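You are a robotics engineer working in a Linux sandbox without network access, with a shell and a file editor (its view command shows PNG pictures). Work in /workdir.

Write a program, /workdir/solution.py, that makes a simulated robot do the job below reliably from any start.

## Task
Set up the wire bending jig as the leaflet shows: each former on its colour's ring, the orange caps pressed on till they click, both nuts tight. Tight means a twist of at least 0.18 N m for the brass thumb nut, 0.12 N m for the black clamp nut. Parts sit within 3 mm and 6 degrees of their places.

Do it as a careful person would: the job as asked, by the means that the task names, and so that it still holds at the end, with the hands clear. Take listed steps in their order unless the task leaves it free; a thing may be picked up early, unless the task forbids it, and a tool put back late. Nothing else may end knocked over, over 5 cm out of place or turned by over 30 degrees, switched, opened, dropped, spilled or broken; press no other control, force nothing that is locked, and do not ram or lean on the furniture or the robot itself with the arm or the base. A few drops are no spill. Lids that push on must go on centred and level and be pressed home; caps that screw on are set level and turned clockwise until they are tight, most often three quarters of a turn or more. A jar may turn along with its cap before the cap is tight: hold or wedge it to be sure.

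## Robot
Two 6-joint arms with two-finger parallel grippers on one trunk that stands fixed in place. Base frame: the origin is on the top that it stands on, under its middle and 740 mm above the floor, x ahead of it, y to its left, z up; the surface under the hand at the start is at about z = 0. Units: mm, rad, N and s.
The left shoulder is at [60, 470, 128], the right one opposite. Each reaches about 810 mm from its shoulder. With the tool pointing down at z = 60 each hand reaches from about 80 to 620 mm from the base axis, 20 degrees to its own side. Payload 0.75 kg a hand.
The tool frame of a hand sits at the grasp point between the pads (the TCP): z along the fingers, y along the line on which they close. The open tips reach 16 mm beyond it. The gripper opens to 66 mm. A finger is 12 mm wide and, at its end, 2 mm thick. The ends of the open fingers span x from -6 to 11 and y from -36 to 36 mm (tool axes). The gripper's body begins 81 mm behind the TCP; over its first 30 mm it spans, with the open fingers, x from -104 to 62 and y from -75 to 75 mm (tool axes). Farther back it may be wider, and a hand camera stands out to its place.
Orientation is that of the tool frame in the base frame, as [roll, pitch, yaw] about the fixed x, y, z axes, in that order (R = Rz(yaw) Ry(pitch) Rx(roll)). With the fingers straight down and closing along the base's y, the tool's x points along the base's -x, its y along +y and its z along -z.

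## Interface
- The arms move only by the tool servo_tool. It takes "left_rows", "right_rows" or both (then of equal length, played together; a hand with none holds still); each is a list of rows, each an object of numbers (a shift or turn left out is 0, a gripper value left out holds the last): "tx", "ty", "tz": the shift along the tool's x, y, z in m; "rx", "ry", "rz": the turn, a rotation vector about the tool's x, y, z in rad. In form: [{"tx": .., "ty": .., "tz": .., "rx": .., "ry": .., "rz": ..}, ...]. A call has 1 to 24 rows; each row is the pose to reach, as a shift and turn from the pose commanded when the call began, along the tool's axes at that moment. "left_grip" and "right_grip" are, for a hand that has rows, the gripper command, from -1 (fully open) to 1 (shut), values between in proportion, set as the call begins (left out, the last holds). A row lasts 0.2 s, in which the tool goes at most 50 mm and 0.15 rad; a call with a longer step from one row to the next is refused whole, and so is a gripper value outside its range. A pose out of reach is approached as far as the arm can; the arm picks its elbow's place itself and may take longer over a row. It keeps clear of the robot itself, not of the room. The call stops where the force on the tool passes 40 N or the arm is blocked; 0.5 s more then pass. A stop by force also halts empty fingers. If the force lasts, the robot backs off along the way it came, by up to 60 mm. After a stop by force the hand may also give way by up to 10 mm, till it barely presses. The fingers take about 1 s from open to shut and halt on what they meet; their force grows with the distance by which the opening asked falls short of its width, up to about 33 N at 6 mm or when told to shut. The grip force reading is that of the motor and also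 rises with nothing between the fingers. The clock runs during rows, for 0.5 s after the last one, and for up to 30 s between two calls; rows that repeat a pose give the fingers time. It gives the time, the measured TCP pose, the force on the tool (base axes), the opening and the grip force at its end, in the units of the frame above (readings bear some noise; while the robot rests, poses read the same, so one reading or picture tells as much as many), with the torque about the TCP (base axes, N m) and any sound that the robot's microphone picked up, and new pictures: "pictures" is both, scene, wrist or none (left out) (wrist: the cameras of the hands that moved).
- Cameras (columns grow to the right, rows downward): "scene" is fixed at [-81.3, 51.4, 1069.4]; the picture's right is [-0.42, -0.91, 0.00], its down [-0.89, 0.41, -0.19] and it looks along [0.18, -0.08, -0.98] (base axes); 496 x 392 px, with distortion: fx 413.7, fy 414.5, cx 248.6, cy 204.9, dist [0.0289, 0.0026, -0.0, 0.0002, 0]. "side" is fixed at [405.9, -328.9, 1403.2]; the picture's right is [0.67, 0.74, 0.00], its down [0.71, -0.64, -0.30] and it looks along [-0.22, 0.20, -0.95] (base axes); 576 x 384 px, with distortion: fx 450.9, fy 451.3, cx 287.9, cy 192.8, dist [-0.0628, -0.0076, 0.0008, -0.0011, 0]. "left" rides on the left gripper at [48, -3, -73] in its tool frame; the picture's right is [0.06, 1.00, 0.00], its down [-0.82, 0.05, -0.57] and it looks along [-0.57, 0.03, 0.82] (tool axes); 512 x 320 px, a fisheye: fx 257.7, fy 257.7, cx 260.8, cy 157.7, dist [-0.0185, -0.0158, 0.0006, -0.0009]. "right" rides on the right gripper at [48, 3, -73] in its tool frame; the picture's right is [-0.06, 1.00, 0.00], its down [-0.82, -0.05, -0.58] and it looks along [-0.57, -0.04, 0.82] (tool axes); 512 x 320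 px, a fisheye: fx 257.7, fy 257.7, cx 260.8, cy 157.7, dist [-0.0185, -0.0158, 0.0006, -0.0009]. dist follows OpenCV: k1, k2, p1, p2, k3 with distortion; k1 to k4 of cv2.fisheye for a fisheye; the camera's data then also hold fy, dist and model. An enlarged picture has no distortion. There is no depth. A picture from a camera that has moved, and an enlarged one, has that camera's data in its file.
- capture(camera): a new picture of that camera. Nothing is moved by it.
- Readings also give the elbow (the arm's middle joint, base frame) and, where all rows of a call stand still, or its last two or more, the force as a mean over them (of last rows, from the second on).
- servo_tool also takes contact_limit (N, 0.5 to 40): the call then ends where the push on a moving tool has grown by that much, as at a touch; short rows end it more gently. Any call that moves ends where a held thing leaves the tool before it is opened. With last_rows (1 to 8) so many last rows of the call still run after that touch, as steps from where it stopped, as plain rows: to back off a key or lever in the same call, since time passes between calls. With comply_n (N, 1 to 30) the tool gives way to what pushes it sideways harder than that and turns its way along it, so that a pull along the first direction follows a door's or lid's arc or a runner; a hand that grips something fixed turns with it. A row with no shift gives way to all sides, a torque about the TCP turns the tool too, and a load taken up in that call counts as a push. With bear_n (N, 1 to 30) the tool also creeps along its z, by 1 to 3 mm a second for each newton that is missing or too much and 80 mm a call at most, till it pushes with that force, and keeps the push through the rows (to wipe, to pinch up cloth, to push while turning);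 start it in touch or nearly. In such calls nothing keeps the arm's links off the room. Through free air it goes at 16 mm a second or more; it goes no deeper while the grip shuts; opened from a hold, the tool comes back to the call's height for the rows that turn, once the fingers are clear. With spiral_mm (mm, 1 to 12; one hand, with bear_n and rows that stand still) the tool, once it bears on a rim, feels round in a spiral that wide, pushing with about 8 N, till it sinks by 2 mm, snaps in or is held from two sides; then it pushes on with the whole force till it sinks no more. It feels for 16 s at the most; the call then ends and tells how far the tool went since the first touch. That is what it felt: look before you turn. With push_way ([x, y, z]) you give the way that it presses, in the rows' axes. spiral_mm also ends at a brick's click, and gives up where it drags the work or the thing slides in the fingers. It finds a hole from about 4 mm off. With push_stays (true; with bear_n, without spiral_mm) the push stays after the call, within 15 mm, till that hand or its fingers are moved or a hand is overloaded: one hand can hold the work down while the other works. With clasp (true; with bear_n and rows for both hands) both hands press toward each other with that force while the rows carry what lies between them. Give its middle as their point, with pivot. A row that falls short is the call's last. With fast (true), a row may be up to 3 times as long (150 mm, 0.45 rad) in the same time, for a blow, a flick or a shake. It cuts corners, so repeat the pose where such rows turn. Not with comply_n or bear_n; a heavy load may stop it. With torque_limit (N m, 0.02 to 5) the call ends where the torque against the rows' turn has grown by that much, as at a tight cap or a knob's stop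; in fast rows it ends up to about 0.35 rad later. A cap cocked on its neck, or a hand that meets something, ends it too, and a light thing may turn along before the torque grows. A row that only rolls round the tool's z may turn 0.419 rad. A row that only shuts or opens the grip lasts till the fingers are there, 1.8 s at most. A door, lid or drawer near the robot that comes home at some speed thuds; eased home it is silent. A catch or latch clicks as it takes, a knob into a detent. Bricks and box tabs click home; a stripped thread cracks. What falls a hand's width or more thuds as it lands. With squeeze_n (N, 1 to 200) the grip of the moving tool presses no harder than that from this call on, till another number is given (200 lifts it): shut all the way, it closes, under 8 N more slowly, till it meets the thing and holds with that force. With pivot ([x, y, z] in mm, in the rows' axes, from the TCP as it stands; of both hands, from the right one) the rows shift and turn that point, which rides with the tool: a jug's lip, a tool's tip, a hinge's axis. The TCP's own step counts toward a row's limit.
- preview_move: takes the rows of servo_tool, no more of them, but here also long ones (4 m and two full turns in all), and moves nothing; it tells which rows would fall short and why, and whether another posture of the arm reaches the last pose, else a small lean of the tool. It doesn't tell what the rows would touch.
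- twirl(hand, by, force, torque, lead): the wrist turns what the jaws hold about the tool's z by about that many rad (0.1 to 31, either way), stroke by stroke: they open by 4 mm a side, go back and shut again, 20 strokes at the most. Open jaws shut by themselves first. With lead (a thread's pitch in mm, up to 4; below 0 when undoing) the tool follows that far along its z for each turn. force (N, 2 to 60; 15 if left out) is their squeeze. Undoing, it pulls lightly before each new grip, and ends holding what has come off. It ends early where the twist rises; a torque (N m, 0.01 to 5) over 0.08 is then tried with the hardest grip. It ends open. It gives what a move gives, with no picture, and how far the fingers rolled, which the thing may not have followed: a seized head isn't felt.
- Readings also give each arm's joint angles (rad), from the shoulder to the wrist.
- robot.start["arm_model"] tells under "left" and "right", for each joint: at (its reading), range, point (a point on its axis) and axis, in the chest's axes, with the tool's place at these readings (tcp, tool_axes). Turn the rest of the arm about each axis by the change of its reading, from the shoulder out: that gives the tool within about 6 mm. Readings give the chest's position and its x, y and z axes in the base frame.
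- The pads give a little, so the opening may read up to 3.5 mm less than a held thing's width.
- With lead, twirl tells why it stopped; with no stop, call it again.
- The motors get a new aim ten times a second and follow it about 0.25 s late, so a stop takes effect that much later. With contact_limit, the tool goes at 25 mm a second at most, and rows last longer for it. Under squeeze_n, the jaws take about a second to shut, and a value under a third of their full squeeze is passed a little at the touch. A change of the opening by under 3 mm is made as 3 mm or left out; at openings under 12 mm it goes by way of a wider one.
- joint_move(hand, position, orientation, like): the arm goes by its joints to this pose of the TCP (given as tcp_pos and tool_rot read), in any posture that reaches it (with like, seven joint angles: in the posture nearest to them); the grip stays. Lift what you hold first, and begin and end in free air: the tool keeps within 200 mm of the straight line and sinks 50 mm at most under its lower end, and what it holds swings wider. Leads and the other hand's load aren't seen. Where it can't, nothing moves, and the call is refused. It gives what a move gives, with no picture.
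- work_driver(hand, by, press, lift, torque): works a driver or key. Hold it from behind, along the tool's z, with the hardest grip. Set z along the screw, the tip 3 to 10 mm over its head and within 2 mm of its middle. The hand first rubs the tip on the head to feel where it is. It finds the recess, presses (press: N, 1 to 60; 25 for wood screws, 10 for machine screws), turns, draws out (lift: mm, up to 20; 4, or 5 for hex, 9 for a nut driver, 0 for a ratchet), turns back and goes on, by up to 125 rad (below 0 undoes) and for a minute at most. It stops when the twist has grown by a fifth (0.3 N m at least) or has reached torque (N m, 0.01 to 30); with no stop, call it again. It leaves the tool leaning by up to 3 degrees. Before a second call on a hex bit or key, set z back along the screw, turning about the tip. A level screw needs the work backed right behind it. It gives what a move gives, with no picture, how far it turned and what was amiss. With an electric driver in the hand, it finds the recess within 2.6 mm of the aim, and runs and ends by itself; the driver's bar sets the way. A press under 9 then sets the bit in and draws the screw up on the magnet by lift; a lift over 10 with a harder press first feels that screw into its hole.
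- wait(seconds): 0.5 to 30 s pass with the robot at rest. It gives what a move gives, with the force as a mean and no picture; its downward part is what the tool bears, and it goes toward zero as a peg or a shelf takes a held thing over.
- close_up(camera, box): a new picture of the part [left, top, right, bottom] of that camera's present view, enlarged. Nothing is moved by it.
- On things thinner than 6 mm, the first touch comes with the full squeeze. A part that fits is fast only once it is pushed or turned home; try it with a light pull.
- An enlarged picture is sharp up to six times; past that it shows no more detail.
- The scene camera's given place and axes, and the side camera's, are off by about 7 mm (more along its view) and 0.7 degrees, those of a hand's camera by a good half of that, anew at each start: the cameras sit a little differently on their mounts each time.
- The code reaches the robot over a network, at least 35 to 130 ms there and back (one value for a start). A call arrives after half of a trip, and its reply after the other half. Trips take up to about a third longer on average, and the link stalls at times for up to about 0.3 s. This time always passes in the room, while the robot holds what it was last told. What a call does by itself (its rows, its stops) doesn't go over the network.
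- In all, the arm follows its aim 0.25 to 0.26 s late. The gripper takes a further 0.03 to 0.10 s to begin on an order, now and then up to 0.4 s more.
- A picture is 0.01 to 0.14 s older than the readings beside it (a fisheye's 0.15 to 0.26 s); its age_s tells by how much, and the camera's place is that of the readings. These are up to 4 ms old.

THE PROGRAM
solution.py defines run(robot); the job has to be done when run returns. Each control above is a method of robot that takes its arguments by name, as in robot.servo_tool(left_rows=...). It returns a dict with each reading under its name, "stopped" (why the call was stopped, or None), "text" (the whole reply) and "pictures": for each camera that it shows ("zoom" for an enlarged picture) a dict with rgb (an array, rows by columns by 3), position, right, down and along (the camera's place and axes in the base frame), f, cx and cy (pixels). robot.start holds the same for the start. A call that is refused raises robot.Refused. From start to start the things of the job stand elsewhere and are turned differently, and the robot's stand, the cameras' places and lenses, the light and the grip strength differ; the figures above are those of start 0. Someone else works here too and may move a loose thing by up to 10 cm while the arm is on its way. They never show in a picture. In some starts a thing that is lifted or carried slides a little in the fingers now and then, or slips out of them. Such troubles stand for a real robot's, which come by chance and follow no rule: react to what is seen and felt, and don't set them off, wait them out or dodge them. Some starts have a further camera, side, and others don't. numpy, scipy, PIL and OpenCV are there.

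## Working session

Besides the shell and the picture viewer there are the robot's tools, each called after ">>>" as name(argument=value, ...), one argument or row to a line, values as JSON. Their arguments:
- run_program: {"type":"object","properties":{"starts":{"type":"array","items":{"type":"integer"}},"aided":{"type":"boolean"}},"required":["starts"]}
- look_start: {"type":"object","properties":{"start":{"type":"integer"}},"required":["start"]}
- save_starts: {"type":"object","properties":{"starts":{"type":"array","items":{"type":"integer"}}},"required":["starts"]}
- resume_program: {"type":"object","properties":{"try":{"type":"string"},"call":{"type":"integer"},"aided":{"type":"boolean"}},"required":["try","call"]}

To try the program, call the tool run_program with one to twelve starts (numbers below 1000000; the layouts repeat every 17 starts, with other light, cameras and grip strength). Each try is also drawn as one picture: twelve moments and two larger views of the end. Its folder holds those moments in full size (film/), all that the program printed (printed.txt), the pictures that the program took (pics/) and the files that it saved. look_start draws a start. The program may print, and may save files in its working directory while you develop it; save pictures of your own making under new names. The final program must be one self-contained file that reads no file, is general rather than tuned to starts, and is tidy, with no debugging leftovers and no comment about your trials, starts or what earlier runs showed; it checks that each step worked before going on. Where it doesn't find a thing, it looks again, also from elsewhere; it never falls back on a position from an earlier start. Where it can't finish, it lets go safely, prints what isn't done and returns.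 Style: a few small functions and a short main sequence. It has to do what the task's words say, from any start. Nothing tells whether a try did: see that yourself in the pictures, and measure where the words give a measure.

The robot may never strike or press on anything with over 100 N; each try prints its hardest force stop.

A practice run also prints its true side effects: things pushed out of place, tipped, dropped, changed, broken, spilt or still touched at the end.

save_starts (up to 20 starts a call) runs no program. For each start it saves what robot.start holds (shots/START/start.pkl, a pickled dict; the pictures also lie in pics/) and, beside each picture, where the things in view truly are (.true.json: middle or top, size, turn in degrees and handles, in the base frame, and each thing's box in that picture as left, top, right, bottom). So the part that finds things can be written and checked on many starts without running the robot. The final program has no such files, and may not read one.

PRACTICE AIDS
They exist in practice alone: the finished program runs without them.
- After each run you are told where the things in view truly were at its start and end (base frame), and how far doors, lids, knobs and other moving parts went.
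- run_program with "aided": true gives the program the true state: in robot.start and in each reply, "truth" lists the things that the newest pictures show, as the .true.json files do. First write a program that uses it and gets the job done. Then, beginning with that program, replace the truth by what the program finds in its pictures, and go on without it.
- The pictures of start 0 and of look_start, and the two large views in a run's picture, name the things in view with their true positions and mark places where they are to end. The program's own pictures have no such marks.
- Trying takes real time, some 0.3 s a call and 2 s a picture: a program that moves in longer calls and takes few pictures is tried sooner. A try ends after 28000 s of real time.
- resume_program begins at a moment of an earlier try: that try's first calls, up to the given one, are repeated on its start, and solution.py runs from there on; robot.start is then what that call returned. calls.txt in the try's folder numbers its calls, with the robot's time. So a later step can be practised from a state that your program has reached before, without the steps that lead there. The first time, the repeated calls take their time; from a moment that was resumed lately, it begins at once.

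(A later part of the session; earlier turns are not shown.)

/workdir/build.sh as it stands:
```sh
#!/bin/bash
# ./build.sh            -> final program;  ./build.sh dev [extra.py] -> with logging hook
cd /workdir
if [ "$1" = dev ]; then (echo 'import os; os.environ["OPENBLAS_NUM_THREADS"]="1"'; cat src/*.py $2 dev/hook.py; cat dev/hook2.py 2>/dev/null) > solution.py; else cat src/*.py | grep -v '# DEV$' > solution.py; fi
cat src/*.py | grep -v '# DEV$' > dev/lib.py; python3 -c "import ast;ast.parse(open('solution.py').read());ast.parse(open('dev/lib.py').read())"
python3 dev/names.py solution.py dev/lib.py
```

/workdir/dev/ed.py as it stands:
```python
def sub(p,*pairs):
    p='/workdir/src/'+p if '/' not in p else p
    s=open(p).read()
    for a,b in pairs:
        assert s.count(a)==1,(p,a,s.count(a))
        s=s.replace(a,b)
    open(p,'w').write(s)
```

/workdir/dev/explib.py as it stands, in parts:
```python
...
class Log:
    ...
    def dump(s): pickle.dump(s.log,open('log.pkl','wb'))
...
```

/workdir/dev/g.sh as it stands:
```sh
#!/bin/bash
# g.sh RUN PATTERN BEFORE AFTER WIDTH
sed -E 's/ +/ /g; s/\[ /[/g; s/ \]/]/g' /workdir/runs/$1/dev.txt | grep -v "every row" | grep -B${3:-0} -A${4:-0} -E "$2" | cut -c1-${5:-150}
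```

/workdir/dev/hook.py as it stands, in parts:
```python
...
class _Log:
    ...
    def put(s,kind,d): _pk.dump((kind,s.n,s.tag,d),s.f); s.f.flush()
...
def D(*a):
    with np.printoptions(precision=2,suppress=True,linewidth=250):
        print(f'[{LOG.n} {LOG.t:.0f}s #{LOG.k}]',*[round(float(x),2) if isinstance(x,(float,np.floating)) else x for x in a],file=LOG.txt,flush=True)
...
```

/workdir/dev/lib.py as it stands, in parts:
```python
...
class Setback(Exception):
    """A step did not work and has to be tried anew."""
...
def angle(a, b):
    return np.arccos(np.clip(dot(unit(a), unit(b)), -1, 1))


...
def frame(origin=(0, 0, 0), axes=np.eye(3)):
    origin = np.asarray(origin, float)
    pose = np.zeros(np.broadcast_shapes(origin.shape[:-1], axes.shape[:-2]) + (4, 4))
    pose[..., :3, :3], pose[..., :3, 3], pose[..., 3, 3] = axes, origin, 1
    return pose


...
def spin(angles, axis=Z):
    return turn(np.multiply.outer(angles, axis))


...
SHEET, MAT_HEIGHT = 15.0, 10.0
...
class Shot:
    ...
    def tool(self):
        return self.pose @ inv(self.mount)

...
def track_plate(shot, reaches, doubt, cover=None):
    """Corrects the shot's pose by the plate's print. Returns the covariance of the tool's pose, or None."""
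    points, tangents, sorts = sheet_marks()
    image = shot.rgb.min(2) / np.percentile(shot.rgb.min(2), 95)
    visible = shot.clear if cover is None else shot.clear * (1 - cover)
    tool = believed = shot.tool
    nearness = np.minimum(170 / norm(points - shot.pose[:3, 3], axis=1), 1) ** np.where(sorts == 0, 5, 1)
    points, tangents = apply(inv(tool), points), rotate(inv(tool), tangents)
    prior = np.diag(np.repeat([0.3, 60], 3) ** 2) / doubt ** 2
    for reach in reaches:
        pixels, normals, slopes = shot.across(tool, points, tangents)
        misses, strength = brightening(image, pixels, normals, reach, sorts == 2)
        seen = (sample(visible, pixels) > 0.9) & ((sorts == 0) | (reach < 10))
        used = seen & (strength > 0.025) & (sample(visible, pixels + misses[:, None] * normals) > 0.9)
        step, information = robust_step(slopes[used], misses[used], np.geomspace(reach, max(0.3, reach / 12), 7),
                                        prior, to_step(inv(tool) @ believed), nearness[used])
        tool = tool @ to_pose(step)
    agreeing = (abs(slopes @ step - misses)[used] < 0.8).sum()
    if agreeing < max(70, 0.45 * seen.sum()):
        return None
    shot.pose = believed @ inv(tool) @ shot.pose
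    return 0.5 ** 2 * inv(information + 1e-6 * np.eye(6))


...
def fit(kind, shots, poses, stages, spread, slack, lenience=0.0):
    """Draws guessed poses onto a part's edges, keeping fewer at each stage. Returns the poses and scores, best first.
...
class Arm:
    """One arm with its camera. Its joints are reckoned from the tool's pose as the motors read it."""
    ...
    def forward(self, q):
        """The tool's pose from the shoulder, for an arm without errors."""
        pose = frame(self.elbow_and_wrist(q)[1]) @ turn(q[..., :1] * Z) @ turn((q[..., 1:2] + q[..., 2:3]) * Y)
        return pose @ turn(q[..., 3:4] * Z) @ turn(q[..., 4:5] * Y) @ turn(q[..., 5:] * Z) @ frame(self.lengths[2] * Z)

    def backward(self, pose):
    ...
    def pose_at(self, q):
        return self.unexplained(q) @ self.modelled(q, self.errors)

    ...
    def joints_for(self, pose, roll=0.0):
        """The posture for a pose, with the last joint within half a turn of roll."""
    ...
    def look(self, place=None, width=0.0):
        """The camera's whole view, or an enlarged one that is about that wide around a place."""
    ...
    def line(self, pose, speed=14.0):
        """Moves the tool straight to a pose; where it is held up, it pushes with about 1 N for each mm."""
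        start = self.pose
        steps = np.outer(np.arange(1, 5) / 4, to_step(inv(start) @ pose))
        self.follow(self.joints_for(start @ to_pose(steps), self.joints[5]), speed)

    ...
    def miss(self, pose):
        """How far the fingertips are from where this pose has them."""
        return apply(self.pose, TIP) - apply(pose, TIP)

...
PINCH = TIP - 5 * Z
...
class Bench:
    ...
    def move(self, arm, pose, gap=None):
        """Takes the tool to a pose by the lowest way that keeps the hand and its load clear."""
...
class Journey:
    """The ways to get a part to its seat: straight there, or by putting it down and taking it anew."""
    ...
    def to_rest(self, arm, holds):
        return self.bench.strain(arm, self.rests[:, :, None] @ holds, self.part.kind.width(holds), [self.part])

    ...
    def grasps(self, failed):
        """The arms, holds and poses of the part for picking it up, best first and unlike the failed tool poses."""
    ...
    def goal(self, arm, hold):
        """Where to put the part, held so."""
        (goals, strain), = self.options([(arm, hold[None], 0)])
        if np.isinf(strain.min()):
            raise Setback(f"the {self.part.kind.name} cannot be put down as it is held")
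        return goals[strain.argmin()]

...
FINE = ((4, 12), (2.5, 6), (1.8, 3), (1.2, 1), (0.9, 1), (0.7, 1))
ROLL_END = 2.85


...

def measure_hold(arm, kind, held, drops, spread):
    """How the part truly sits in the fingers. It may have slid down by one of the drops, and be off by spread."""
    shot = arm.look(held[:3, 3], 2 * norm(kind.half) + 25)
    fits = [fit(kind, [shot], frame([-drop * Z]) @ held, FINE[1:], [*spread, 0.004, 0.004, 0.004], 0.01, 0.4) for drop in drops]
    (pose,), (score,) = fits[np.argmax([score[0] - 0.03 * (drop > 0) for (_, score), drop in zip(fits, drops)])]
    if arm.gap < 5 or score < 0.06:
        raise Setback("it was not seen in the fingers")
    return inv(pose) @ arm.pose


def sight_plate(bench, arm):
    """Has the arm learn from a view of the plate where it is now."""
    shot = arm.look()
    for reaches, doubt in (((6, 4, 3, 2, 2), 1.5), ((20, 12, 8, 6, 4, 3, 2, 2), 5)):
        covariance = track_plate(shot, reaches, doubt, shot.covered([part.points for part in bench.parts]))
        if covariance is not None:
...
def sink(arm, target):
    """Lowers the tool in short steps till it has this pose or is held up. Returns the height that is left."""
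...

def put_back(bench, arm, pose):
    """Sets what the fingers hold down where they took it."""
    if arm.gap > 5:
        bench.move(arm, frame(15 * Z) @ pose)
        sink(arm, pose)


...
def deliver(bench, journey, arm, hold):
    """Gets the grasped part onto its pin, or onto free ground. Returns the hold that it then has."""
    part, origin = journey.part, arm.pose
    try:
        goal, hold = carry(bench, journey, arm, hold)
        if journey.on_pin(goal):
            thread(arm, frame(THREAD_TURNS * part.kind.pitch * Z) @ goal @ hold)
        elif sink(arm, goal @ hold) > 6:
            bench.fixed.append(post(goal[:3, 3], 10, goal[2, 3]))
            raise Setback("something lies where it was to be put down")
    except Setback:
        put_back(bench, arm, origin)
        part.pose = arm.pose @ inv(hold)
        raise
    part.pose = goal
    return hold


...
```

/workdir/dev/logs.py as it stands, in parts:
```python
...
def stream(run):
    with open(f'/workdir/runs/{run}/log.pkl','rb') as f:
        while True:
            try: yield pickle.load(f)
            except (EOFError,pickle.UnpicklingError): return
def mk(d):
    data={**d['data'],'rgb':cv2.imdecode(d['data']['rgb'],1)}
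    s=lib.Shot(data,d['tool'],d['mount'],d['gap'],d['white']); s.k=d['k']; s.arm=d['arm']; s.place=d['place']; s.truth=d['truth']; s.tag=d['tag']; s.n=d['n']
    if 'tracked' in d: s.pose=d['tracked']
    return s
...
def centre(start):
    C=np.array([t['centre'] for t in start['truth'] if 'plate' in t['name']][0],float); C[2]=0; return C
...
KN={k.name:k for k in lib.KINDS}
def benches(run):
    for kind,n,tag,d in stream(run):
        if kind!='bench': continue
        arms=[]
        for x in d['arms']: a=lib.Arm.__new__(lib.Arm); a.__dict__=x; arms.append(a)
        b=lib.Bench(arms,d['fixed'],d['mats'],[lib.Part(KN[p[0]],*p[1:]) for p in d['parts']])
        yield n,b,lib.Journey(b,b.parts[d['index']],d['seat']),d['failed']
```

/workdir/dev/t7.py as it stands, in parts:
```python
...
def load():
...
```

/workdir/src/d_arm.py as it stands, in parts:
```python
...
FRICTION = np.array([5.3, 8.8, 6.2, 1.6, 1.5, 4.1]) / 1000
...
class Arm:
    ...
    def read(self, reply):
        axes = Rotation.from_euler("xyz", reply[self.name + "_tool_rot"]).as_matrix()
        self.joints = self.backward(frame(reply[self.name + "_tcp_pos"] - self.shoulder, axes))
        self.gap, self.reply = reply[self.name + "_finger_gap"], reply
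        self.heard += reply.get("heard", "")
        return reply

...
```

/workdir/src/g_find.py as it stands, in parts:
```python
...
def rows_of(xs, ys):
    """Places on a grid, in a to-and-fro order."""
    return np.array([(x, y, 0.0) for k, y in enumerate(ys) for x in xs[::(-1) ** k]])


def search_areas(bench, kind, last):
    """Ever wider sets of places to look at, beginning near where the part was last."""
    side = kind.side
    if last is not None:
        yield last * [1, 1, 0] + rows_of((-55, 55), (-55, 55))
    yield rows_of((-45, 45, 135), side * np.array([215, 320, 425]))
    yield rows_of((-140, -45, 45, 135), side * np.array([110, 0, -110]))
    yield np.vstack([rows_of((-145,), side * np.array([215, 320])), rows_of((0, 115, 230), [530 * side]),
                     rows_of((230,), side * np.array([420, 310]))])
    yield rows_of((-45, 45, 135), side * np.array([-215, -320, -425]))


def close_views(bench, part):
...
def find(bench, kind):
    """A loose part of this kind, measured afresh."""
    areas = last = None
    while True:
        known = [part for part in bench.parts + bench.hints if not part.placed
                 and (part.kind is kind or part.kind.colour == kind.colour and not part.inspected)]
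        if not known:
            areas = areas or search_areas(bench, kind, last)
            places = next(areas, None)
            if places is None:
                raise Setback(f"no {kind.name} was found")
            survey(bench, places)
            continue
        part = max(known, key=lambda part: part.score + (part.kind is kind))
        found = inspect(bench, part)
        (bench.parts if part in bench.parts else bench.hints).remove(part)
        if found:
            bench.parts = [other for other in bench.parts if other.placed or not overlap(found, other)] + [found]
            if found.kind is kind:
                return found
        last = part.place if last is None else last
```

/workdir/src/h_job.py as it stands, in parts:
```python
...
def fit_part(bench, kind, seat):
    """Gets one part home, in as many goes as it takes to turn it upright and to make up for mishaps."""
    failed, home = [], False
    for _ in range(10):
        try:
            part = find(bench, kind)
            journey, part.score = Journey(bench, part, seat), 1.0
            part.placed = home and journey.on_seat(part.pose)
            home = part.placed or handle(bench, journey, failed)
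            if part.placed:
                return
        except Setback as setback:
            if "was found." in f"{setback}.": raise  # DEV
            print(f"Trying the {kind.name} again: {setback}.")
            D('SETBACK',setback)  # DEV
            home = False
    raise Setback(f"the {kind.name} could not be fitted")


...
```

```bash
cd /workdir && cat > dev/hb.py <<'E'
import sys,glob,os,time; sys.path.insert(0,'/workdir/dev')
from logs import *
from lib import *
np.set_printoptions(precision=1,suppress=True,linewidth=200)
if not os.path.exists('dev/hb.pkl') or len(sys.argv)>1:
    S=pickle.load(open('dev/hb.pkl','rb')) if os.path.exists('dev/hb.pkl') else []
    for run in sys.argv[1:]:
        last={}
        for kind,n,tag,d in stream(run):
            if kind=='start': C=centre(d) if d.get('truth') else None
            if kind=='shot': d['tag']=tag; d['n']=n; last=d
            if kind=='held' and last['k']==d[0] and len(d)==4 and last['tool'][2,3]>38: S.append((run,last,d,C))
    pickle.dump(S,open('dev/hb.pkl','wb')); print(len(S))
E
python3 dev/hb.py $(cd runs; ls -d 015_* 016_* 017_* 019_*)
cat > dev/hb2.py <<'E'
import sys,glob,os,time; sys.path.insert(0,'/workdir/dev')
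from logs import *
from lib import *
np.set_printoptions(precision=1,suppress=True,linewidth=200)
S=pickle.load(open('dev/hb.pkl','rb')); R={}; t0=time.time()
for run,d,h,C in S:
    shot=mk(d); kind=KN[h[1]]; held=shot.tool@h[3]
    drops=[0,4,8]
    null=max(fit(kind,[shot],frame([-drop*Z])@held,FINE[1:],[.5,.5,2.5,.004,.004,.004],.01,.4)[1][0]-.03*(drop>0) for drop in drops)
    about=shot.tool@frame(PINCH)
    piv=about@spin(np.radians([-65,-50,-35,-20,20,35,50,65]),Y)@inv(about)
    poses=np.concatenate([piv@frame(-dr*Z)@held for dr in (0,5,10)])
    (p,),(sc,)=fit(kind,[shot],poses,FINE,[2,2,2,.03,.03,.03],.01,.4)
    R.setdefault(kind.name,[]).append((sc-null,null,sc,run,d['k'],np.degrees(angle(p[:3,2],held[:3,2]))))
print((time.time()-t0)/len(S))
for k,v in R.items():
    v.sort(reverse=True); print(k,len(v),'null min/med %.2f %.2f'%(min(x[1] for x in v),np.median([x[1] for x in v])),[('%.2f %.2f'%x[:2],x[3][1:3]+'_'+x[3][9:],x[4],int(x[5])) for x in v[:3]])
E
python3 dev/hb2.py
```

```text
314
0.06713733323820077
black clamp nut 24 null min/med 0.14 0.23 [('0.04 0.17', '15_8', 36, 35), ('0.04 0.19', '15_7', 36, 19), ('0.03 0.14', '15_4', 38, 19)]
slotted wire guide 30 null min/med 0.14 0.26 [('0.05 0.15', '15_7', 43, 50), ('0.04 0.18', '19_18', 48, 50), ('0.02 0.18', '15_5', 46, 65)]
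steel roller 86 null min/med 0.14 0.33 [('0.11 0.14', '19_18', 110, 52), ('0.05 0.17', '15_4', 103, 19), ('0.00 0.23', '15_14', 57, 18)]
orange axle cap 66 null min/med 0.11 0.18 [('0.08 0.25', '15_4', 126, 19), ('0.05 0.26', '15_12', 105, 19), ('0.02 0.18', '15_13', 85, 20)]
purple former 20 null min/med 0.18 0.25 [('0.09 0.20', '15_2', 110, 19), ('-0.06 0.18', '15_5', 115, 34), ('-0.06 0.30', '15_2', 111, 19)]
blue former 14 null min/med 0.21 0.27 [('-0.11 0.25', '15_5', 128, 50), ('-0.13 0.21', '15_10', 107, 64), ('-0.13 0.25', '15_10', 106, 50)]
green former 14 null min/med 0.13 0.20 [('-0.02 0.13', '15_5', 135, 19), ('-0.06 0.20', '19_18', 295, 19), ('-0.07 0.22', '15_14', 120, 34)]
yellow former 12 null min/med 0.14 0.22 [('-0.07 0.14', '15_10', 121, 34), ('-0.07 0.14', '15_14', 128, 20), ('-0.08 0.18', '15_5', 147, 19)]
red former 12 null min/med 0.20 0.26 [('-0.05 0.26', '15_8', 151, 19), ('-0.11 0.22', '19_18', 309, 20), ('-0.13 0.23', '15_5', 154, 34)]
gold wire spool 12 null min/med 0.16 0.27 [('-0.10 0.16', '19_18', 316, 19), ('-0.11 0.22', '19_28', 166, 65), ('-0.15 0.23', '15_2', 151, 65)]
brown brake disc 12 null min/med 0.24 0.27 [('-0.09 0.24', '19_28', 173, 19), ('-0.11 0.26', '15_2', 157, 19), ('-0.13 0.25', '15_14', 148, 19)]
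brass thumb nut 12 null min/med 0.14 0.17 [('-0.01 0.15', '19_28', 180, 35), ('-0.04 0.16', '15_2', 165, 19), ('-0.04 0.16', '15_14', 156, 35)]
```

```bash
cd /workdir && cat > dev/fr.py <<'E'
import sys; sys.path.insert(0,'/workdir/dev')
from logs import *
from lib import *
np.set_printoptions(precision=1,suppress=True,linewidth=200)
def plays(run):
    n,b,j,f=next(benches(run)); A={a.name:a for a in b.arms}; cmd={}; out=[]
    for kind,n,tag,d in stream(run):
        if kind!='play': continue
        name,q,a,path,L,q2,gap,kw,g=d; arm=A[name]
        c0=cmd.get(name,arm.forward(q)); off=c0@inv(arm.forward(a))
        P=np.array([arm.backward(off@arm.forward(p)) for p in path])
        out.append(dict(n=n,name=name,q=q,c0=arm.backward(c0),P=P,L=L,q2=q2,kw=kw,gap=gap,path=path,a=a,tag=tag,z=arm.pose_at(q2)[2,3]))
        cmd[name]=arm.forward(q2) if kw and norm(q2-path[-1])>.05 or 'bear_n' in kw or 'contact_limit' in kw else off@arm.forward(path[-1])
    return out
if __name__=='__main__':
    O=plays(sys.argv[1]); lo,hi=map(int,sys.argv[2].split('-'))
    for o in O:
        if lo<=o['n']<=hi:
            f=lambda v:' '.join('%5.1f'%x for x in np.clip(v[:3]*1000,-99,99))
            print(o['n'],o['L'],'want',f(o['path'][-1]-o['q']),'| cmd0',f(o['c0']-o['q']),'| led',f(o['P'][-2]-o['q']),'| moved',f(o['q2']-o['q']),'| q-led',f(o['q2']-o['P'][-2]),'| off',f(o['P'][-1]-o['path'][-1]))
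E
python3 dev/fr.py 019_start18 699-706;  python3 dev/fr.py 019_start18 725-736; python3 dev/fr.py 019_start18 778-783
```

```text
699 31 want -99.0  99.0 -99.0 | cmd0  -2.3  99.0  96.7 | led -99.0  99.0 -99.0 | moved -99.0  99.0 -99.0 | q-led   3.0 -68.2 -99.0 | off   0.4  65.8  99.0
702 6 want  -4.4  -8.7  25.3 | cmd0  -3.2  55.6  99.0 | led -10.4  44.7  99.0 | moved  -0.9   1.1  14.7 | q-led   9.5 -43.6 -99.0 | off  -0.7  63.2  99.0
703 5 want  -3.5  -9.8  10.6 | cmd0  -4.1  53.4  99.0 | led -10.5  37.7  99.0 | moved  -1.1   0.4   1.9 | q-led   9.5 -37.3 -99.0 | off  -1.7  57.3  99.0
704 5 want  -2.4 -10.2   8.7 | cmd0  -4.1  47.1  99.0 | led -10.2  30.4  99.0 | moved  -1.0  -2.1  11.2 | q-led   9.2 -32.5 -99.0 | off  -2.5  50.4  99.0
705 6 want  -1.3  -0.3  20.8 | cmd0  -3.8  42.3  99.0 | led  -5.4  58.7  99.0 | moved   0.4  -5.4  24.9 | q-led   5.8 -64.1 -99.0 | off  -2.3  57.9  99.0
706 5 want  -1.7   6.1  -1.7 | cmd0  -4.0  63.0  99.0 | led  -8.5  74.8  94.1 | moved  -0.5   1.8  -5.1 | q-led   8.0 -73.0 -99.0 | off  -2.3  58.7  99.0
725 44 want -99.0  99.0 -99.0 | cmd0  -0.3  99.0  69.6 | led -99.0  99.0 -99.0 | moved -99.0  99.0 -99.0 | q-led   0.2 -86.7 -92.6 | off  -1.7  87.2  92.0
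728 5 want   1.6  -4.2   8.9 | cmd0  -0.8  74.8  91.9 | led   4.3  66.6  99.0 | moved  -0.3  -0.1   5.6 | q-led  -4.6 -66.7 -99.0 | off  -1.4  80.4  89.4
729 5 want   1.9  -4.1   3.3 | cmd0   0.5  76.3  92.8 | led   6.1  65.4  99.0 | moved   0.8  -1.6   5.2 | q-led  -5.3 -66.9 -96.9 | off  -0.8  79.1  90.6
730 5 want   1.1  -2.5  -1.9 | cmd0   0.3  76.6  88.8 | led   3.6  63.7  88.2 | moved   0.4   0.7  -0.8 | q-led  -3.1 -63.0 -88.9 | off  -0.5  78.1  90.6
731 5 want   0.7  -3.2  -1.1 | cmd0   0.2  74.9  89.4 | led   2.2  62.3  90.8 | moved   0.4  -0.3  -0.8 | q-led  -1.8 -62.6 -91.6 | off  -0.3  76.9  90.7
732 5 want   0.3  -2.9  -0.3 | cmd0   0.0  74.0  90.4 | led   0.9  62.0  93.7 | moved   0.1  -0.1   0.2 | q-led  -0.7 -62.2 -93.5 | off  -0.2  75.8  91.0
733 5 want   0.2  -2.7  -0.5 | cmd0  -0.0  73.1  90.5 | led   0.4  61.0  93.2 | moved   0.1   0.2  -1.0 | q-led  -0.3 -60.8 -94.2 | off  -0.2  74.8  91.2
734 5 want   0.1  -2.9   0.5 | cmd0  -0.1  71.9  91.7 | led   0.0  60.4  96.9 | moved   0.2  -0.5   0.6 | q-led   0.2 -60.9 -96.3 | off  -0.2  73.8  91.7
735 6 want  -0.2   4.9  11.9 | cmd0  -0.3  71.4  91.6 | led  -0.4  94.3  98.1 | moved  -0.2   4.1   9.3 | q-led   0.2 -90.2 -88.8 | off  -0.1  77.6  85.3
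736 6 want   0.1   5.9  10.1 | cmd0  -0.0  78.4  87.9 | led   0.2  97.8  92.2 | moved   0.5   1.3  11.2 | q-led   0.3 -96.5 -81.1 | off  -0.0  80.0  81.2
778 34 want -99.0  99.0 -99.0 | cmd0  -1.2  99.0  71.0 | led -99.0  99.0 -99.0 | moved -99.0  99.0 -99.0 | q-led   2.9 -93.9 -86.4 | off  -0.9  83.1  89.6
781 6 want  -2.4   5.3   8.2 | cmd0  -3.2  82.1  85.4 | led  -6.9  99.0  92.0 | moved  -0.6  14.3   0.7 | q-led   6.3 -89.1 -91.3 | off  -1.5  86.1  82.9
782 5 want  -1.8  -8.9   7.5 | cmd0  -3.3  77.2  90.4 | led  -8.7  62.3  99.0 | moved   0.0  -0.5  10.3 | q-led   8.7 -62.8 -92.6 | off  -2.1  80.8  87.4
783 6 want  -1.8   3.4  14.8 | cmd0  -3.9  72.3  84.6 | led  -6.0  99.0  94.1 | moved  -0.5   3.2   9.6 | q-led   5.5 -97.4 -84.5 | off  -1.9  86.5  77.9
```

```bash
cd /workdir && python3 - <<'E'
import re
s=open('dev/fr.py').read()
s=s.replace("        if kind!='play': continue\n","        if kind=='call': st=d[2]['stopped']\n        if kind!='play': continue\n")
s=s.replace("if kw and norm(q2-path[-1])>.05 or 'bear_n' in kw or 'contact_limit' in kw else","if st else")
open('dev/fr.py','w').write(s)
E
dev/g.sh 019_start28 "=====|>> servo_tool stopped|UNSETT" 0 0 70 | grep -v '^--' | tr '\n' ' '; echo; python3 dev/fr.py 019_start28 285-318
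```

```text
[46 70s #22] ===== black clamp nut [174 448s #47] >> servo_tool stopped in row 12 (right hand): the torqu [182 459s #48] ===== slotted wire guide [239 583s #64] UNSETTLED [2.31 -0.68 -5.8] 13.0 [243 588s #65] ===== steel roller [279 647s #80] UNSETTLED [0.98 3.17 -5.97] 24.8 [288 661s #81] ===== steel roller [309 707s #87] >> servo_tool stopped in row 4 (left hand): it sank and [312 710s #88] ===== steel roller [342 759s #95] ===== orange axle cap [411 889s #112] ===== orange axle cap [444 943s #119] ===== orange axle cap [478 998s #126] ===== purple former [507 1051s #133] ===== blue former [533 1096s #140] ===== green former [561 1140s #147] ===== yellow former [590 1188s #154] ===== red former [619 1234s #161] ===== gold wire spool [658 1300s #168] ===== brown brake disc [684 1341s #175] ===== brass thumb nut [777 1621s #181] >> servo_tool stopped in row 12 (left hand): the torq [788 1639s #181] >> servo_tool stopped in row 3 (left hand): the torqu 
285 5 want   0.1   5.0   0.4 | cmd0   0.3 -10.2  13.7 | led   0.4  -1.4  15.1 | moved  -0.2   0.8   1.7 | q-led  -0.6   2.3 -13.4 | off   0.3 -15.3  13.2
286 4 want   0.0   0.0   0.0 | cmd0   0.5 -11.1  12.0 | led   0.3 -15.3  13.2 | moved  -0.5  -1.2   4.2 | q-led  -0.8  14.1  -9.0 | off   0.3 -15.3  13.2
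287 7 want  -0.1 -38.5 -53.9 | cmd0   0.8 -14.1   9.0 | led   0.8 -62.6 -47.3 | moved   0.5 -33.5 -48.0 | q-led  -0.3  29.1  -0.8 | off   0.8 -15.3  12.9
289 13 want  99.0 -99.0  99.0 | cmd0   0.3 -20.3   7.1 | led  99.0 -99.0  99.0 | moved  99.0 -99.0  99.0 | q-led   4.9  -1.3 -11.0 | off   4.9  -8.6   6.8
291 18 want -86.1 -99.0  99.0 | cmd0  -4.9  -7.4   4.7 | led -92.6 -99.0  99.0 | moved -90.1 -99.0  99.0 | q-led   2.5  13.1  -4.5 | off  -1.3  -8.7   5.0
293 4 want   0.0   0.0   0.0 | cmd0   2.8  -4.2  -1.7 | led  -0.0  -7.4   2.3 | moved  -0.2  -1.2   1.0 | q-led  -0.2   6.2  -1.3 | off  -0.0  -7.4   2.3
295 8 want -29.6  99.0 -99.0 | cmd0   0.2  -6.2   1.3 | led -30.6  99.0 -99.0 | moved -27.4  99.0 -99.0 | q-led   3.3  -5.1  -7.5 | off  -1.1  -7.6   3.1
297 7 want  -1.2  47.1  27.5 | cmd0  -3.3  -3.7   1.2 | led  -4.4  49.4  36.5 | moved  -0.4  44.9  28.4 | q-led   4.1  -4.5  -8.1 | off  -2.2  -6.5   2.8
298 5 want  -0.8   2.2  -0.9 | cmd0  -3.0  -4.3   1.9 | led  -5.4   5.1  -1.1 | moved  -1.2   0.4  -0.5 | q-led   4.2  -4.7   0.5 | off  -2.4  -5.8   2.5
299 4 want   0.0   0.0   0.0 | cmd0  -2.0  -4.1   2.2 | led  -2.4  -5.8   2.5 | moved   0.5  -0.2  -0.3 | q-led   2.9   5.6  -2.8 | off  -2.4  -5.8   2.5
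301 7 want  -0.0 -52.5 -34.7 | cmd0  -2.9  -5.6   2.8 | led  -1.9 -67.2 -38.6 | moved  -0.3 -50.2 -35.2 | q-led   1.6  16.9   3.4 | off  -1.9  -5.9   2.4
302 20 want -99.0  99.0 -99.0 | cmd0  -1.7  -8.1   2.8 | led -99.0  99.0 -99.0 | moved -99.0  99.0 -99.0 | q-led   2.1   1.4 -10.4 | off  -3.6  -9.3   4.2
305 6 want   2.6   7.1  11.6 | cmd0  -2.3 -10.2   4.2 | led   2.6   6.4  22.1 | moved   0.8  10.1   9.1 | q-led  -1.8   3.7 -13.0 | off  -3.4  -9.5   4.2
306 6 want   1.8   5.2  12.6 | cmd0  -1.5 -12.5   6.8 | led   0.6   4.6  23.0 | moved  -0.9   7.5  11.7 | q-led  -1.5   2.9 -11.3 | off  -3.5  -9.5   4.2
307 6 want   2.8   6.5  10.4 | cmd0  -0.8 -11.7   5.0 | led   2.5   5.9  20.9 | moved   0.2   4.1   9.5 | q-led  -2.3  -1.7 -11.4 | off  -3.7  -9.5   4.2
308 6 want   2.5   8.5   7.1 | cmd0  -1.2  -7.1   5.2 | led   1.9   7.9  17.6 | moved   0.4  -1.3   1.8 | q-led  -1.5  -9.1 -15.8 | off  -3.8  -9.5   4.2
309 4 want   2.2   9.7   5.3 | cmd0  -1.7   0.3   9.6 | led  -1.7   0.3   9.6 | moved   0.0  -0.2  53.1 | q-led   1.7  -0.5  43.5 | off  -3.8  -9.5   4.2
310 4 want   0.0   0.0   0.0 | cmd0   0.0   0.0   0.0 | led   0.0   0.0   0.0 | moved   0.1   0.1  -0.1 | q-led   0.1   0.1  -0.1 | off   0.0   0.0   0.0
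311 7 want   0.1 -45.8 -49.2 | cmd0  -0.1  -0.1   0.1 | led   0.1 -54.6 -55.4 | moved   0.3 -42.9 -41.2 | q-led   0.1  11.7  14.2 | off   0.0  -0.0   0.0
313 13 want  99.0 -99.0  99.0 | cmd0  -0.2  -2.9  -8.0 | led  99.0 -99.0  99.0 | moved  99.0 -99.0  99.0 | q-led   0.5 -12.3   3.0 | off   0.0  -0.0   0.0
315 18 want  96.3 -99.0  99.0 | cmd0  -0.7   3.5  -9.2 | led  99.0 -99.0  99.0 | moved  99.0 -99.0  99.0 | q-led   2.7  10.5  -2.3 | off  -0.1   0.9  -5.6
317 4 want   0.0   0.0   0.0 | cmd0  -8.0  -1.7  -3.8 | led  -4.0   0.1  -5.0 | moved  -1.1   0.4  -0.8 | q-led   2.9   0.3   4.2 | off  -4.0   0.1  -5.0
```

```bash
cd /workdir && cat > dev/fr2.py <<'E'
from fr import *
for run,hi in(('019_start28',9999),('019_start18',380)):
  O=[o for o in plays(run) if not o['kw'] and o['n']<hi and o['L']>4]
  for nm in('left','right'):
    for j in range(5):
        s=f'{run[-2:]} {nm[0]} j{j} '
        for sign in(1,-1):
            for a,b in((-1,.5),(.5,1.0),(1.0,2)):
                v=[(o['q2']-o['P'][-2])[j]*1000 for o in O if o['name']==nm and sign*(o['path'][-2]-o['path'][-1])[j]>.99*FRICTION[j] and sign*(o['q2']-o['q'])[j]>.004 and o['L']<10 and a<np.sin(o['q2'][1])+.55*np.sin(o['q2'][1]+o['q2'][2])<b]
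                s+='%5.1f±%3.1f(%2d) '%(np.median(v),1.48*np.median(abs(v-np.median(v))),len(v)) if len(v)>2 else ' '*14
            s+='| '
        print(s)
E
cd dev && python3 fr2.py
```

```text
28 l j0                -8.2±5.5( 7)               |                               5.7±1.5( 3) | 
28 l j1  -9.2±2.7( 4) -10.5±3.4(36)  -6.7±4.6(17) |   2.9±3.5( 7)   7.9±5.0(16)  16.8±7.4( 7) | 
28 l j2  -0.1±2.2( 8)  -1.6±2.6(29)  -5.3±3.7(25) |  13.6±5.1( 3)  11.2±4.8(17)   9.5±5.2( 8) | 
28 l j3                -3.3±5.2( 5)   0.6±0.0( 3) |                -0.4±6.3(14)  -2.4±17.0( 7) | 
28 l j4 -13.2±2.8( 5)  -3.1±3.0(15)  -2.7±3.8(10) |  -6.8±2.4( 6)  -1.2±3.4(39)   3.9±3.8(30) | 
28 r j0                -0.4±6.7( 5)               |                 0.9±2.9( 8)               | 
28 r j1                -3.2±9.0(32)  -2.7±3.4( 9) |   2.1±10.1( 6)  17.7±13.2(21)  23.9±6.0( 5) | 
28 r j2   4.7±3.2( 5)  -8.4±5.2(29) -12.3±1.1(11) |                 4.1±5.4(20)   2.6±2.7( 5) | 
28 r j3                 4.5±13.6(14)  -1.9±4.3( 4) |                 3.9±5.8( 3)               | 
28 r j4  -8.9±2.8( 4)  -4.1±3.6(20)  -2.3±1.5( 6) |  -8.2±1.4( 3)   3.0±5.1(40)   6.3±3.0(13) | 
18 l j0  -4.1±1.8( 4)  -8.3±3.3(13)  -6.4±1.0( 3) |   2.4±3.8( 5)                             | 
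18 l j1  -7.4±1.9( 5)  -5.1±1.3(10)  -1.1±3.2( 6) |   3.8±1.7( 9)  11.9±1.6( 7)  27.7±1.4( 3) | 
18 l j2  -3.0±3.5( 8)  -7.7±0.6( 7)  -9.0±2.6(12) |  12.3±2.7( 5)  10.5±2.2( 9)   2.4±4.2( 5) | 
18 l j3                                           |                 9.7±0.2( 3)  15.6±3.9( 5) | 
18 l j4 -12.5±6.4( 7)  -2.2±2.0( 6)  -1.8±4.3( 5) |  -4.7±1.1( 4)  -2.0±0.8( 9)   5.8±3.5(12) | 
18 r j0 -13.1±6.9( 4)  -3.6±4.3( 3)               |  -3.2±7.4( 3)   2.8±1.9( 6)               | 
18 r j1  11.3±1.6( 6) -10.8±8.8(11)               |   3.3±8.8( 9)   5.7±6.1( 7)               | 
18 r j2  -2.1±1.7( 7) -14.2±3.0(11)               |  11.8±3.1( 3)   8.5±4.7( 8)               | 
18 r j3                -6.3±2.5( 5)               |                 1.6±9.9( 4)               | 
18 r j4  -6.1±2.3( 6)  14.2±12.1( 7)               |  -1.1±3.4( 5)  22.0±6.1(12)   4.2±8.9( 3) | 
```

```bash
cd /workdir && cat > /tmp/e.py <<'E'
import sys; sys.path.insert(0,'/workdir/dev')
from ed import sub
sub('h_job.py',
('''def measure_hold(arm, kind, held, drops, spread):
    """How the part truly sits in the fingers. It may have slid down by one of the drops, and be off by spread."""
    shot = arm.look(held[:3, 3], 2 * norm(kind.half) + 25)
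    fits = [fit(kind, [shot], frame([-drop * Z]) @ held, FINE[1:], [*spread, 0.004, 0.004, 0.004], 0.01, 0.4) for drop in drops]
    (pose,), (score,) = fits[np.argmax([score[0] - 0.03 * (drop > 0) for (_, score), drop in zip(fits, drops)])]
    D('hold',score,(pose-held)[:3,3]); LOG.put('held',(LOG.k,kind.name,inv(arm.pose)@pose,inv(arm.pose)@held))  # DEV
    if arm.gap < 5 or score < 0.06:
        raise Setback("it was not seen in the fingers")
    return inv(pose) @ arm.pose
''','''def measure_hold(arm, kind, held, drops, spread):
    """How the part truly sits in the fingers. It may have slid down by one of the drops, and be off by spread."""
    shot, pivot = arm.look(held[:3, 3], 2 * norm(kind.half) + 25), arm.pose @ frame(PINCH)
    slid = frame(-np.outer(drops, Z)) @ held
    fits = [fit(kind, [shot], pose[None], FINE[1:], [*spread, 0.004, 0.004, 0.004], 0.01, 0.4) for pose in slid]
    (pose,), (score,) = fits[np.argmax([score[0] - 0.03 * (drop > 0) for (_, score), drop in zip(fits, drops)])]
    swung = np.concatenate(pivot @ spin(SWINGS[:, None], Y) @ inv(pivot) @ slid)
    _, (rival,) = fit(kind, [shot], swung, FINE, [2, 2, 2, 0.03, 0.03, 0.03], 0.01, 0.4)
    D('hold',score,rival,(pose-held)[:3,3]); LOG.put('held',(LOG.k,kind.name,inv(arm.pose)@pose,inv(arm.pose)@held))  # DEV
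    if rival > score + 0.07 and len(drops) > 1:
        raise Setback("it has swung round in the fingers")
    if arm.gap < 5 or score < 0.06:
        raise Setback("it was not seen in the fingers")
    return inv(pose) @ arm.pose
'''),
('ROLL_END = 2.85\n','SWINGS = np.radians([-65, -50, -35, -20, 20, 35, 50, 65])\nROLL_END = 2.85\n'),
('''            return
        D('SEEK\'''','''            return
        if norm(arm.miss(target)[:2]) > 5:
            break
        D('SEEK\''''),
('''def put_back(bench, arm, pose):
    """Sets what the fingers hold down where they took it."""
    if arm.gap > 5:
        bench.move(arm, frame(15 * Z) @ pose)
        sink(arm, pose)
''','''def put_aside(journey, arm, hold, origin):
    """Sets what the fingers hold down on free ground, or else where it was taken."""
    strain = np.append(journey.to_rest(arm, hold[None]), 20)
    pose = np.vstack([*journey.rests, origin[None]])[strain.argmin()] @ hold
    arm.line(frame(max(SHEET + journey.part.kind.pin + 30 - arm.pose[2, 3], 5) * Z) @ arm.pose, 9)
    journey.bench.move(arm, frame(15 * Z) @ pose)
    sink(arm, pose)
'''),
('part, origin = journey.part, arm.pose\n','part, origin = journey.part, journey.part.pose\n'),
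('''        put_back(bench, arm, origin)
''','''        if arm.gap > 5:
            put_aside(Journey(bench, part, journey.seat), arm, hold, origin)
'''),
)
E
python3 /tmp/e.py && ./build.sh dev && cat > dev/t1.py <<'E'
import sys; sys.path.insert(0,'/workdir/dev')
from logs import *
import lib; from lib import *
np.set_printoptions(precision=1,suppress=True,linewidth=200)
def play(s,path,gap=None,**k): s.joints=s.aim=np.array(path[-1]); print(' play',len(path),s.pose[:3,3])
Arm.play=play
n,b,j,f=[x for x in benches('019_start18') if x[0]==360][0]
arm,hold,pose=j.grasps([])[0]; origin=j.part.pose=pose
arm.joints=arm.joints_for(frame(10*Z)@j.goal(arm,hold)@hold)
put_aside(Journey(b,j.part,j.seat),arm,hold,origin)
S=[s for s in pickle.load(open('dev/hb.pkl','rb')) if s[0]=='019_start18' and s[1]['k'] in(110,255)]
for run,d,h,C in S:
    shot=mk(d); a=type('A',(),dict(pose=shot.tool,gap=20,look=lambda s,*a:shot))()
    try: print(measure_hold(a,KN[h[1]],shot.tool@h[3],[0,4,8],(.25,.25,2.5))[:3,3])
    except Setback as e: print(e)
E
python3 dev/t1.py
```

```text
 play 7 [28.6 63.5 68. ]
 play 20 [  6.3 241.4  45.3]
 play 6 [  6.3 241.4  39.3]
 play 6 [  6.3 241.4  33.3]
 play 6 [  6.3 241.4  28.8]
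it has swung round in the fingers
[ 2.9 -0.1 11.6]
```

```bash
cd /workdir && cat > /tmp/e.py <<'E'
import sys; sys.path.insert(0,'/workdir/dev')
from ed import sub
sub('h_job.py',
('''            part = find(bench, kind)
''','''            part = find(bench, kind)
            if part is None:
                print(f"No {kind.name} was found.")
                break
'''),
('''            if "was found." in f"{setback}.": raise  # DEV
''',''))
sub('g_find.py',
('''                raise Setback(f"no {kind.name} was found")
''','''                return None
'''),
('"""A loose part of this kind, measured afresh."""','"""A loose part of this kind, measured afresh; None if the whole bench shows none."""'),
('''side * np.array([-215, -320, -425]))
''','''side * np.array([-215, -320, -425]))
    yield rows_of((-80, 0, 90, 170), side * np.array([180, 270, 370, 460]))
'''))
E
python3 /tmp/e.py && ./build.sh dev; df -h /workdir | tail -1; du -sh runs
```

```text
/dev/vda        252G  6.5G   75G   8% /
4.1G	runs
```

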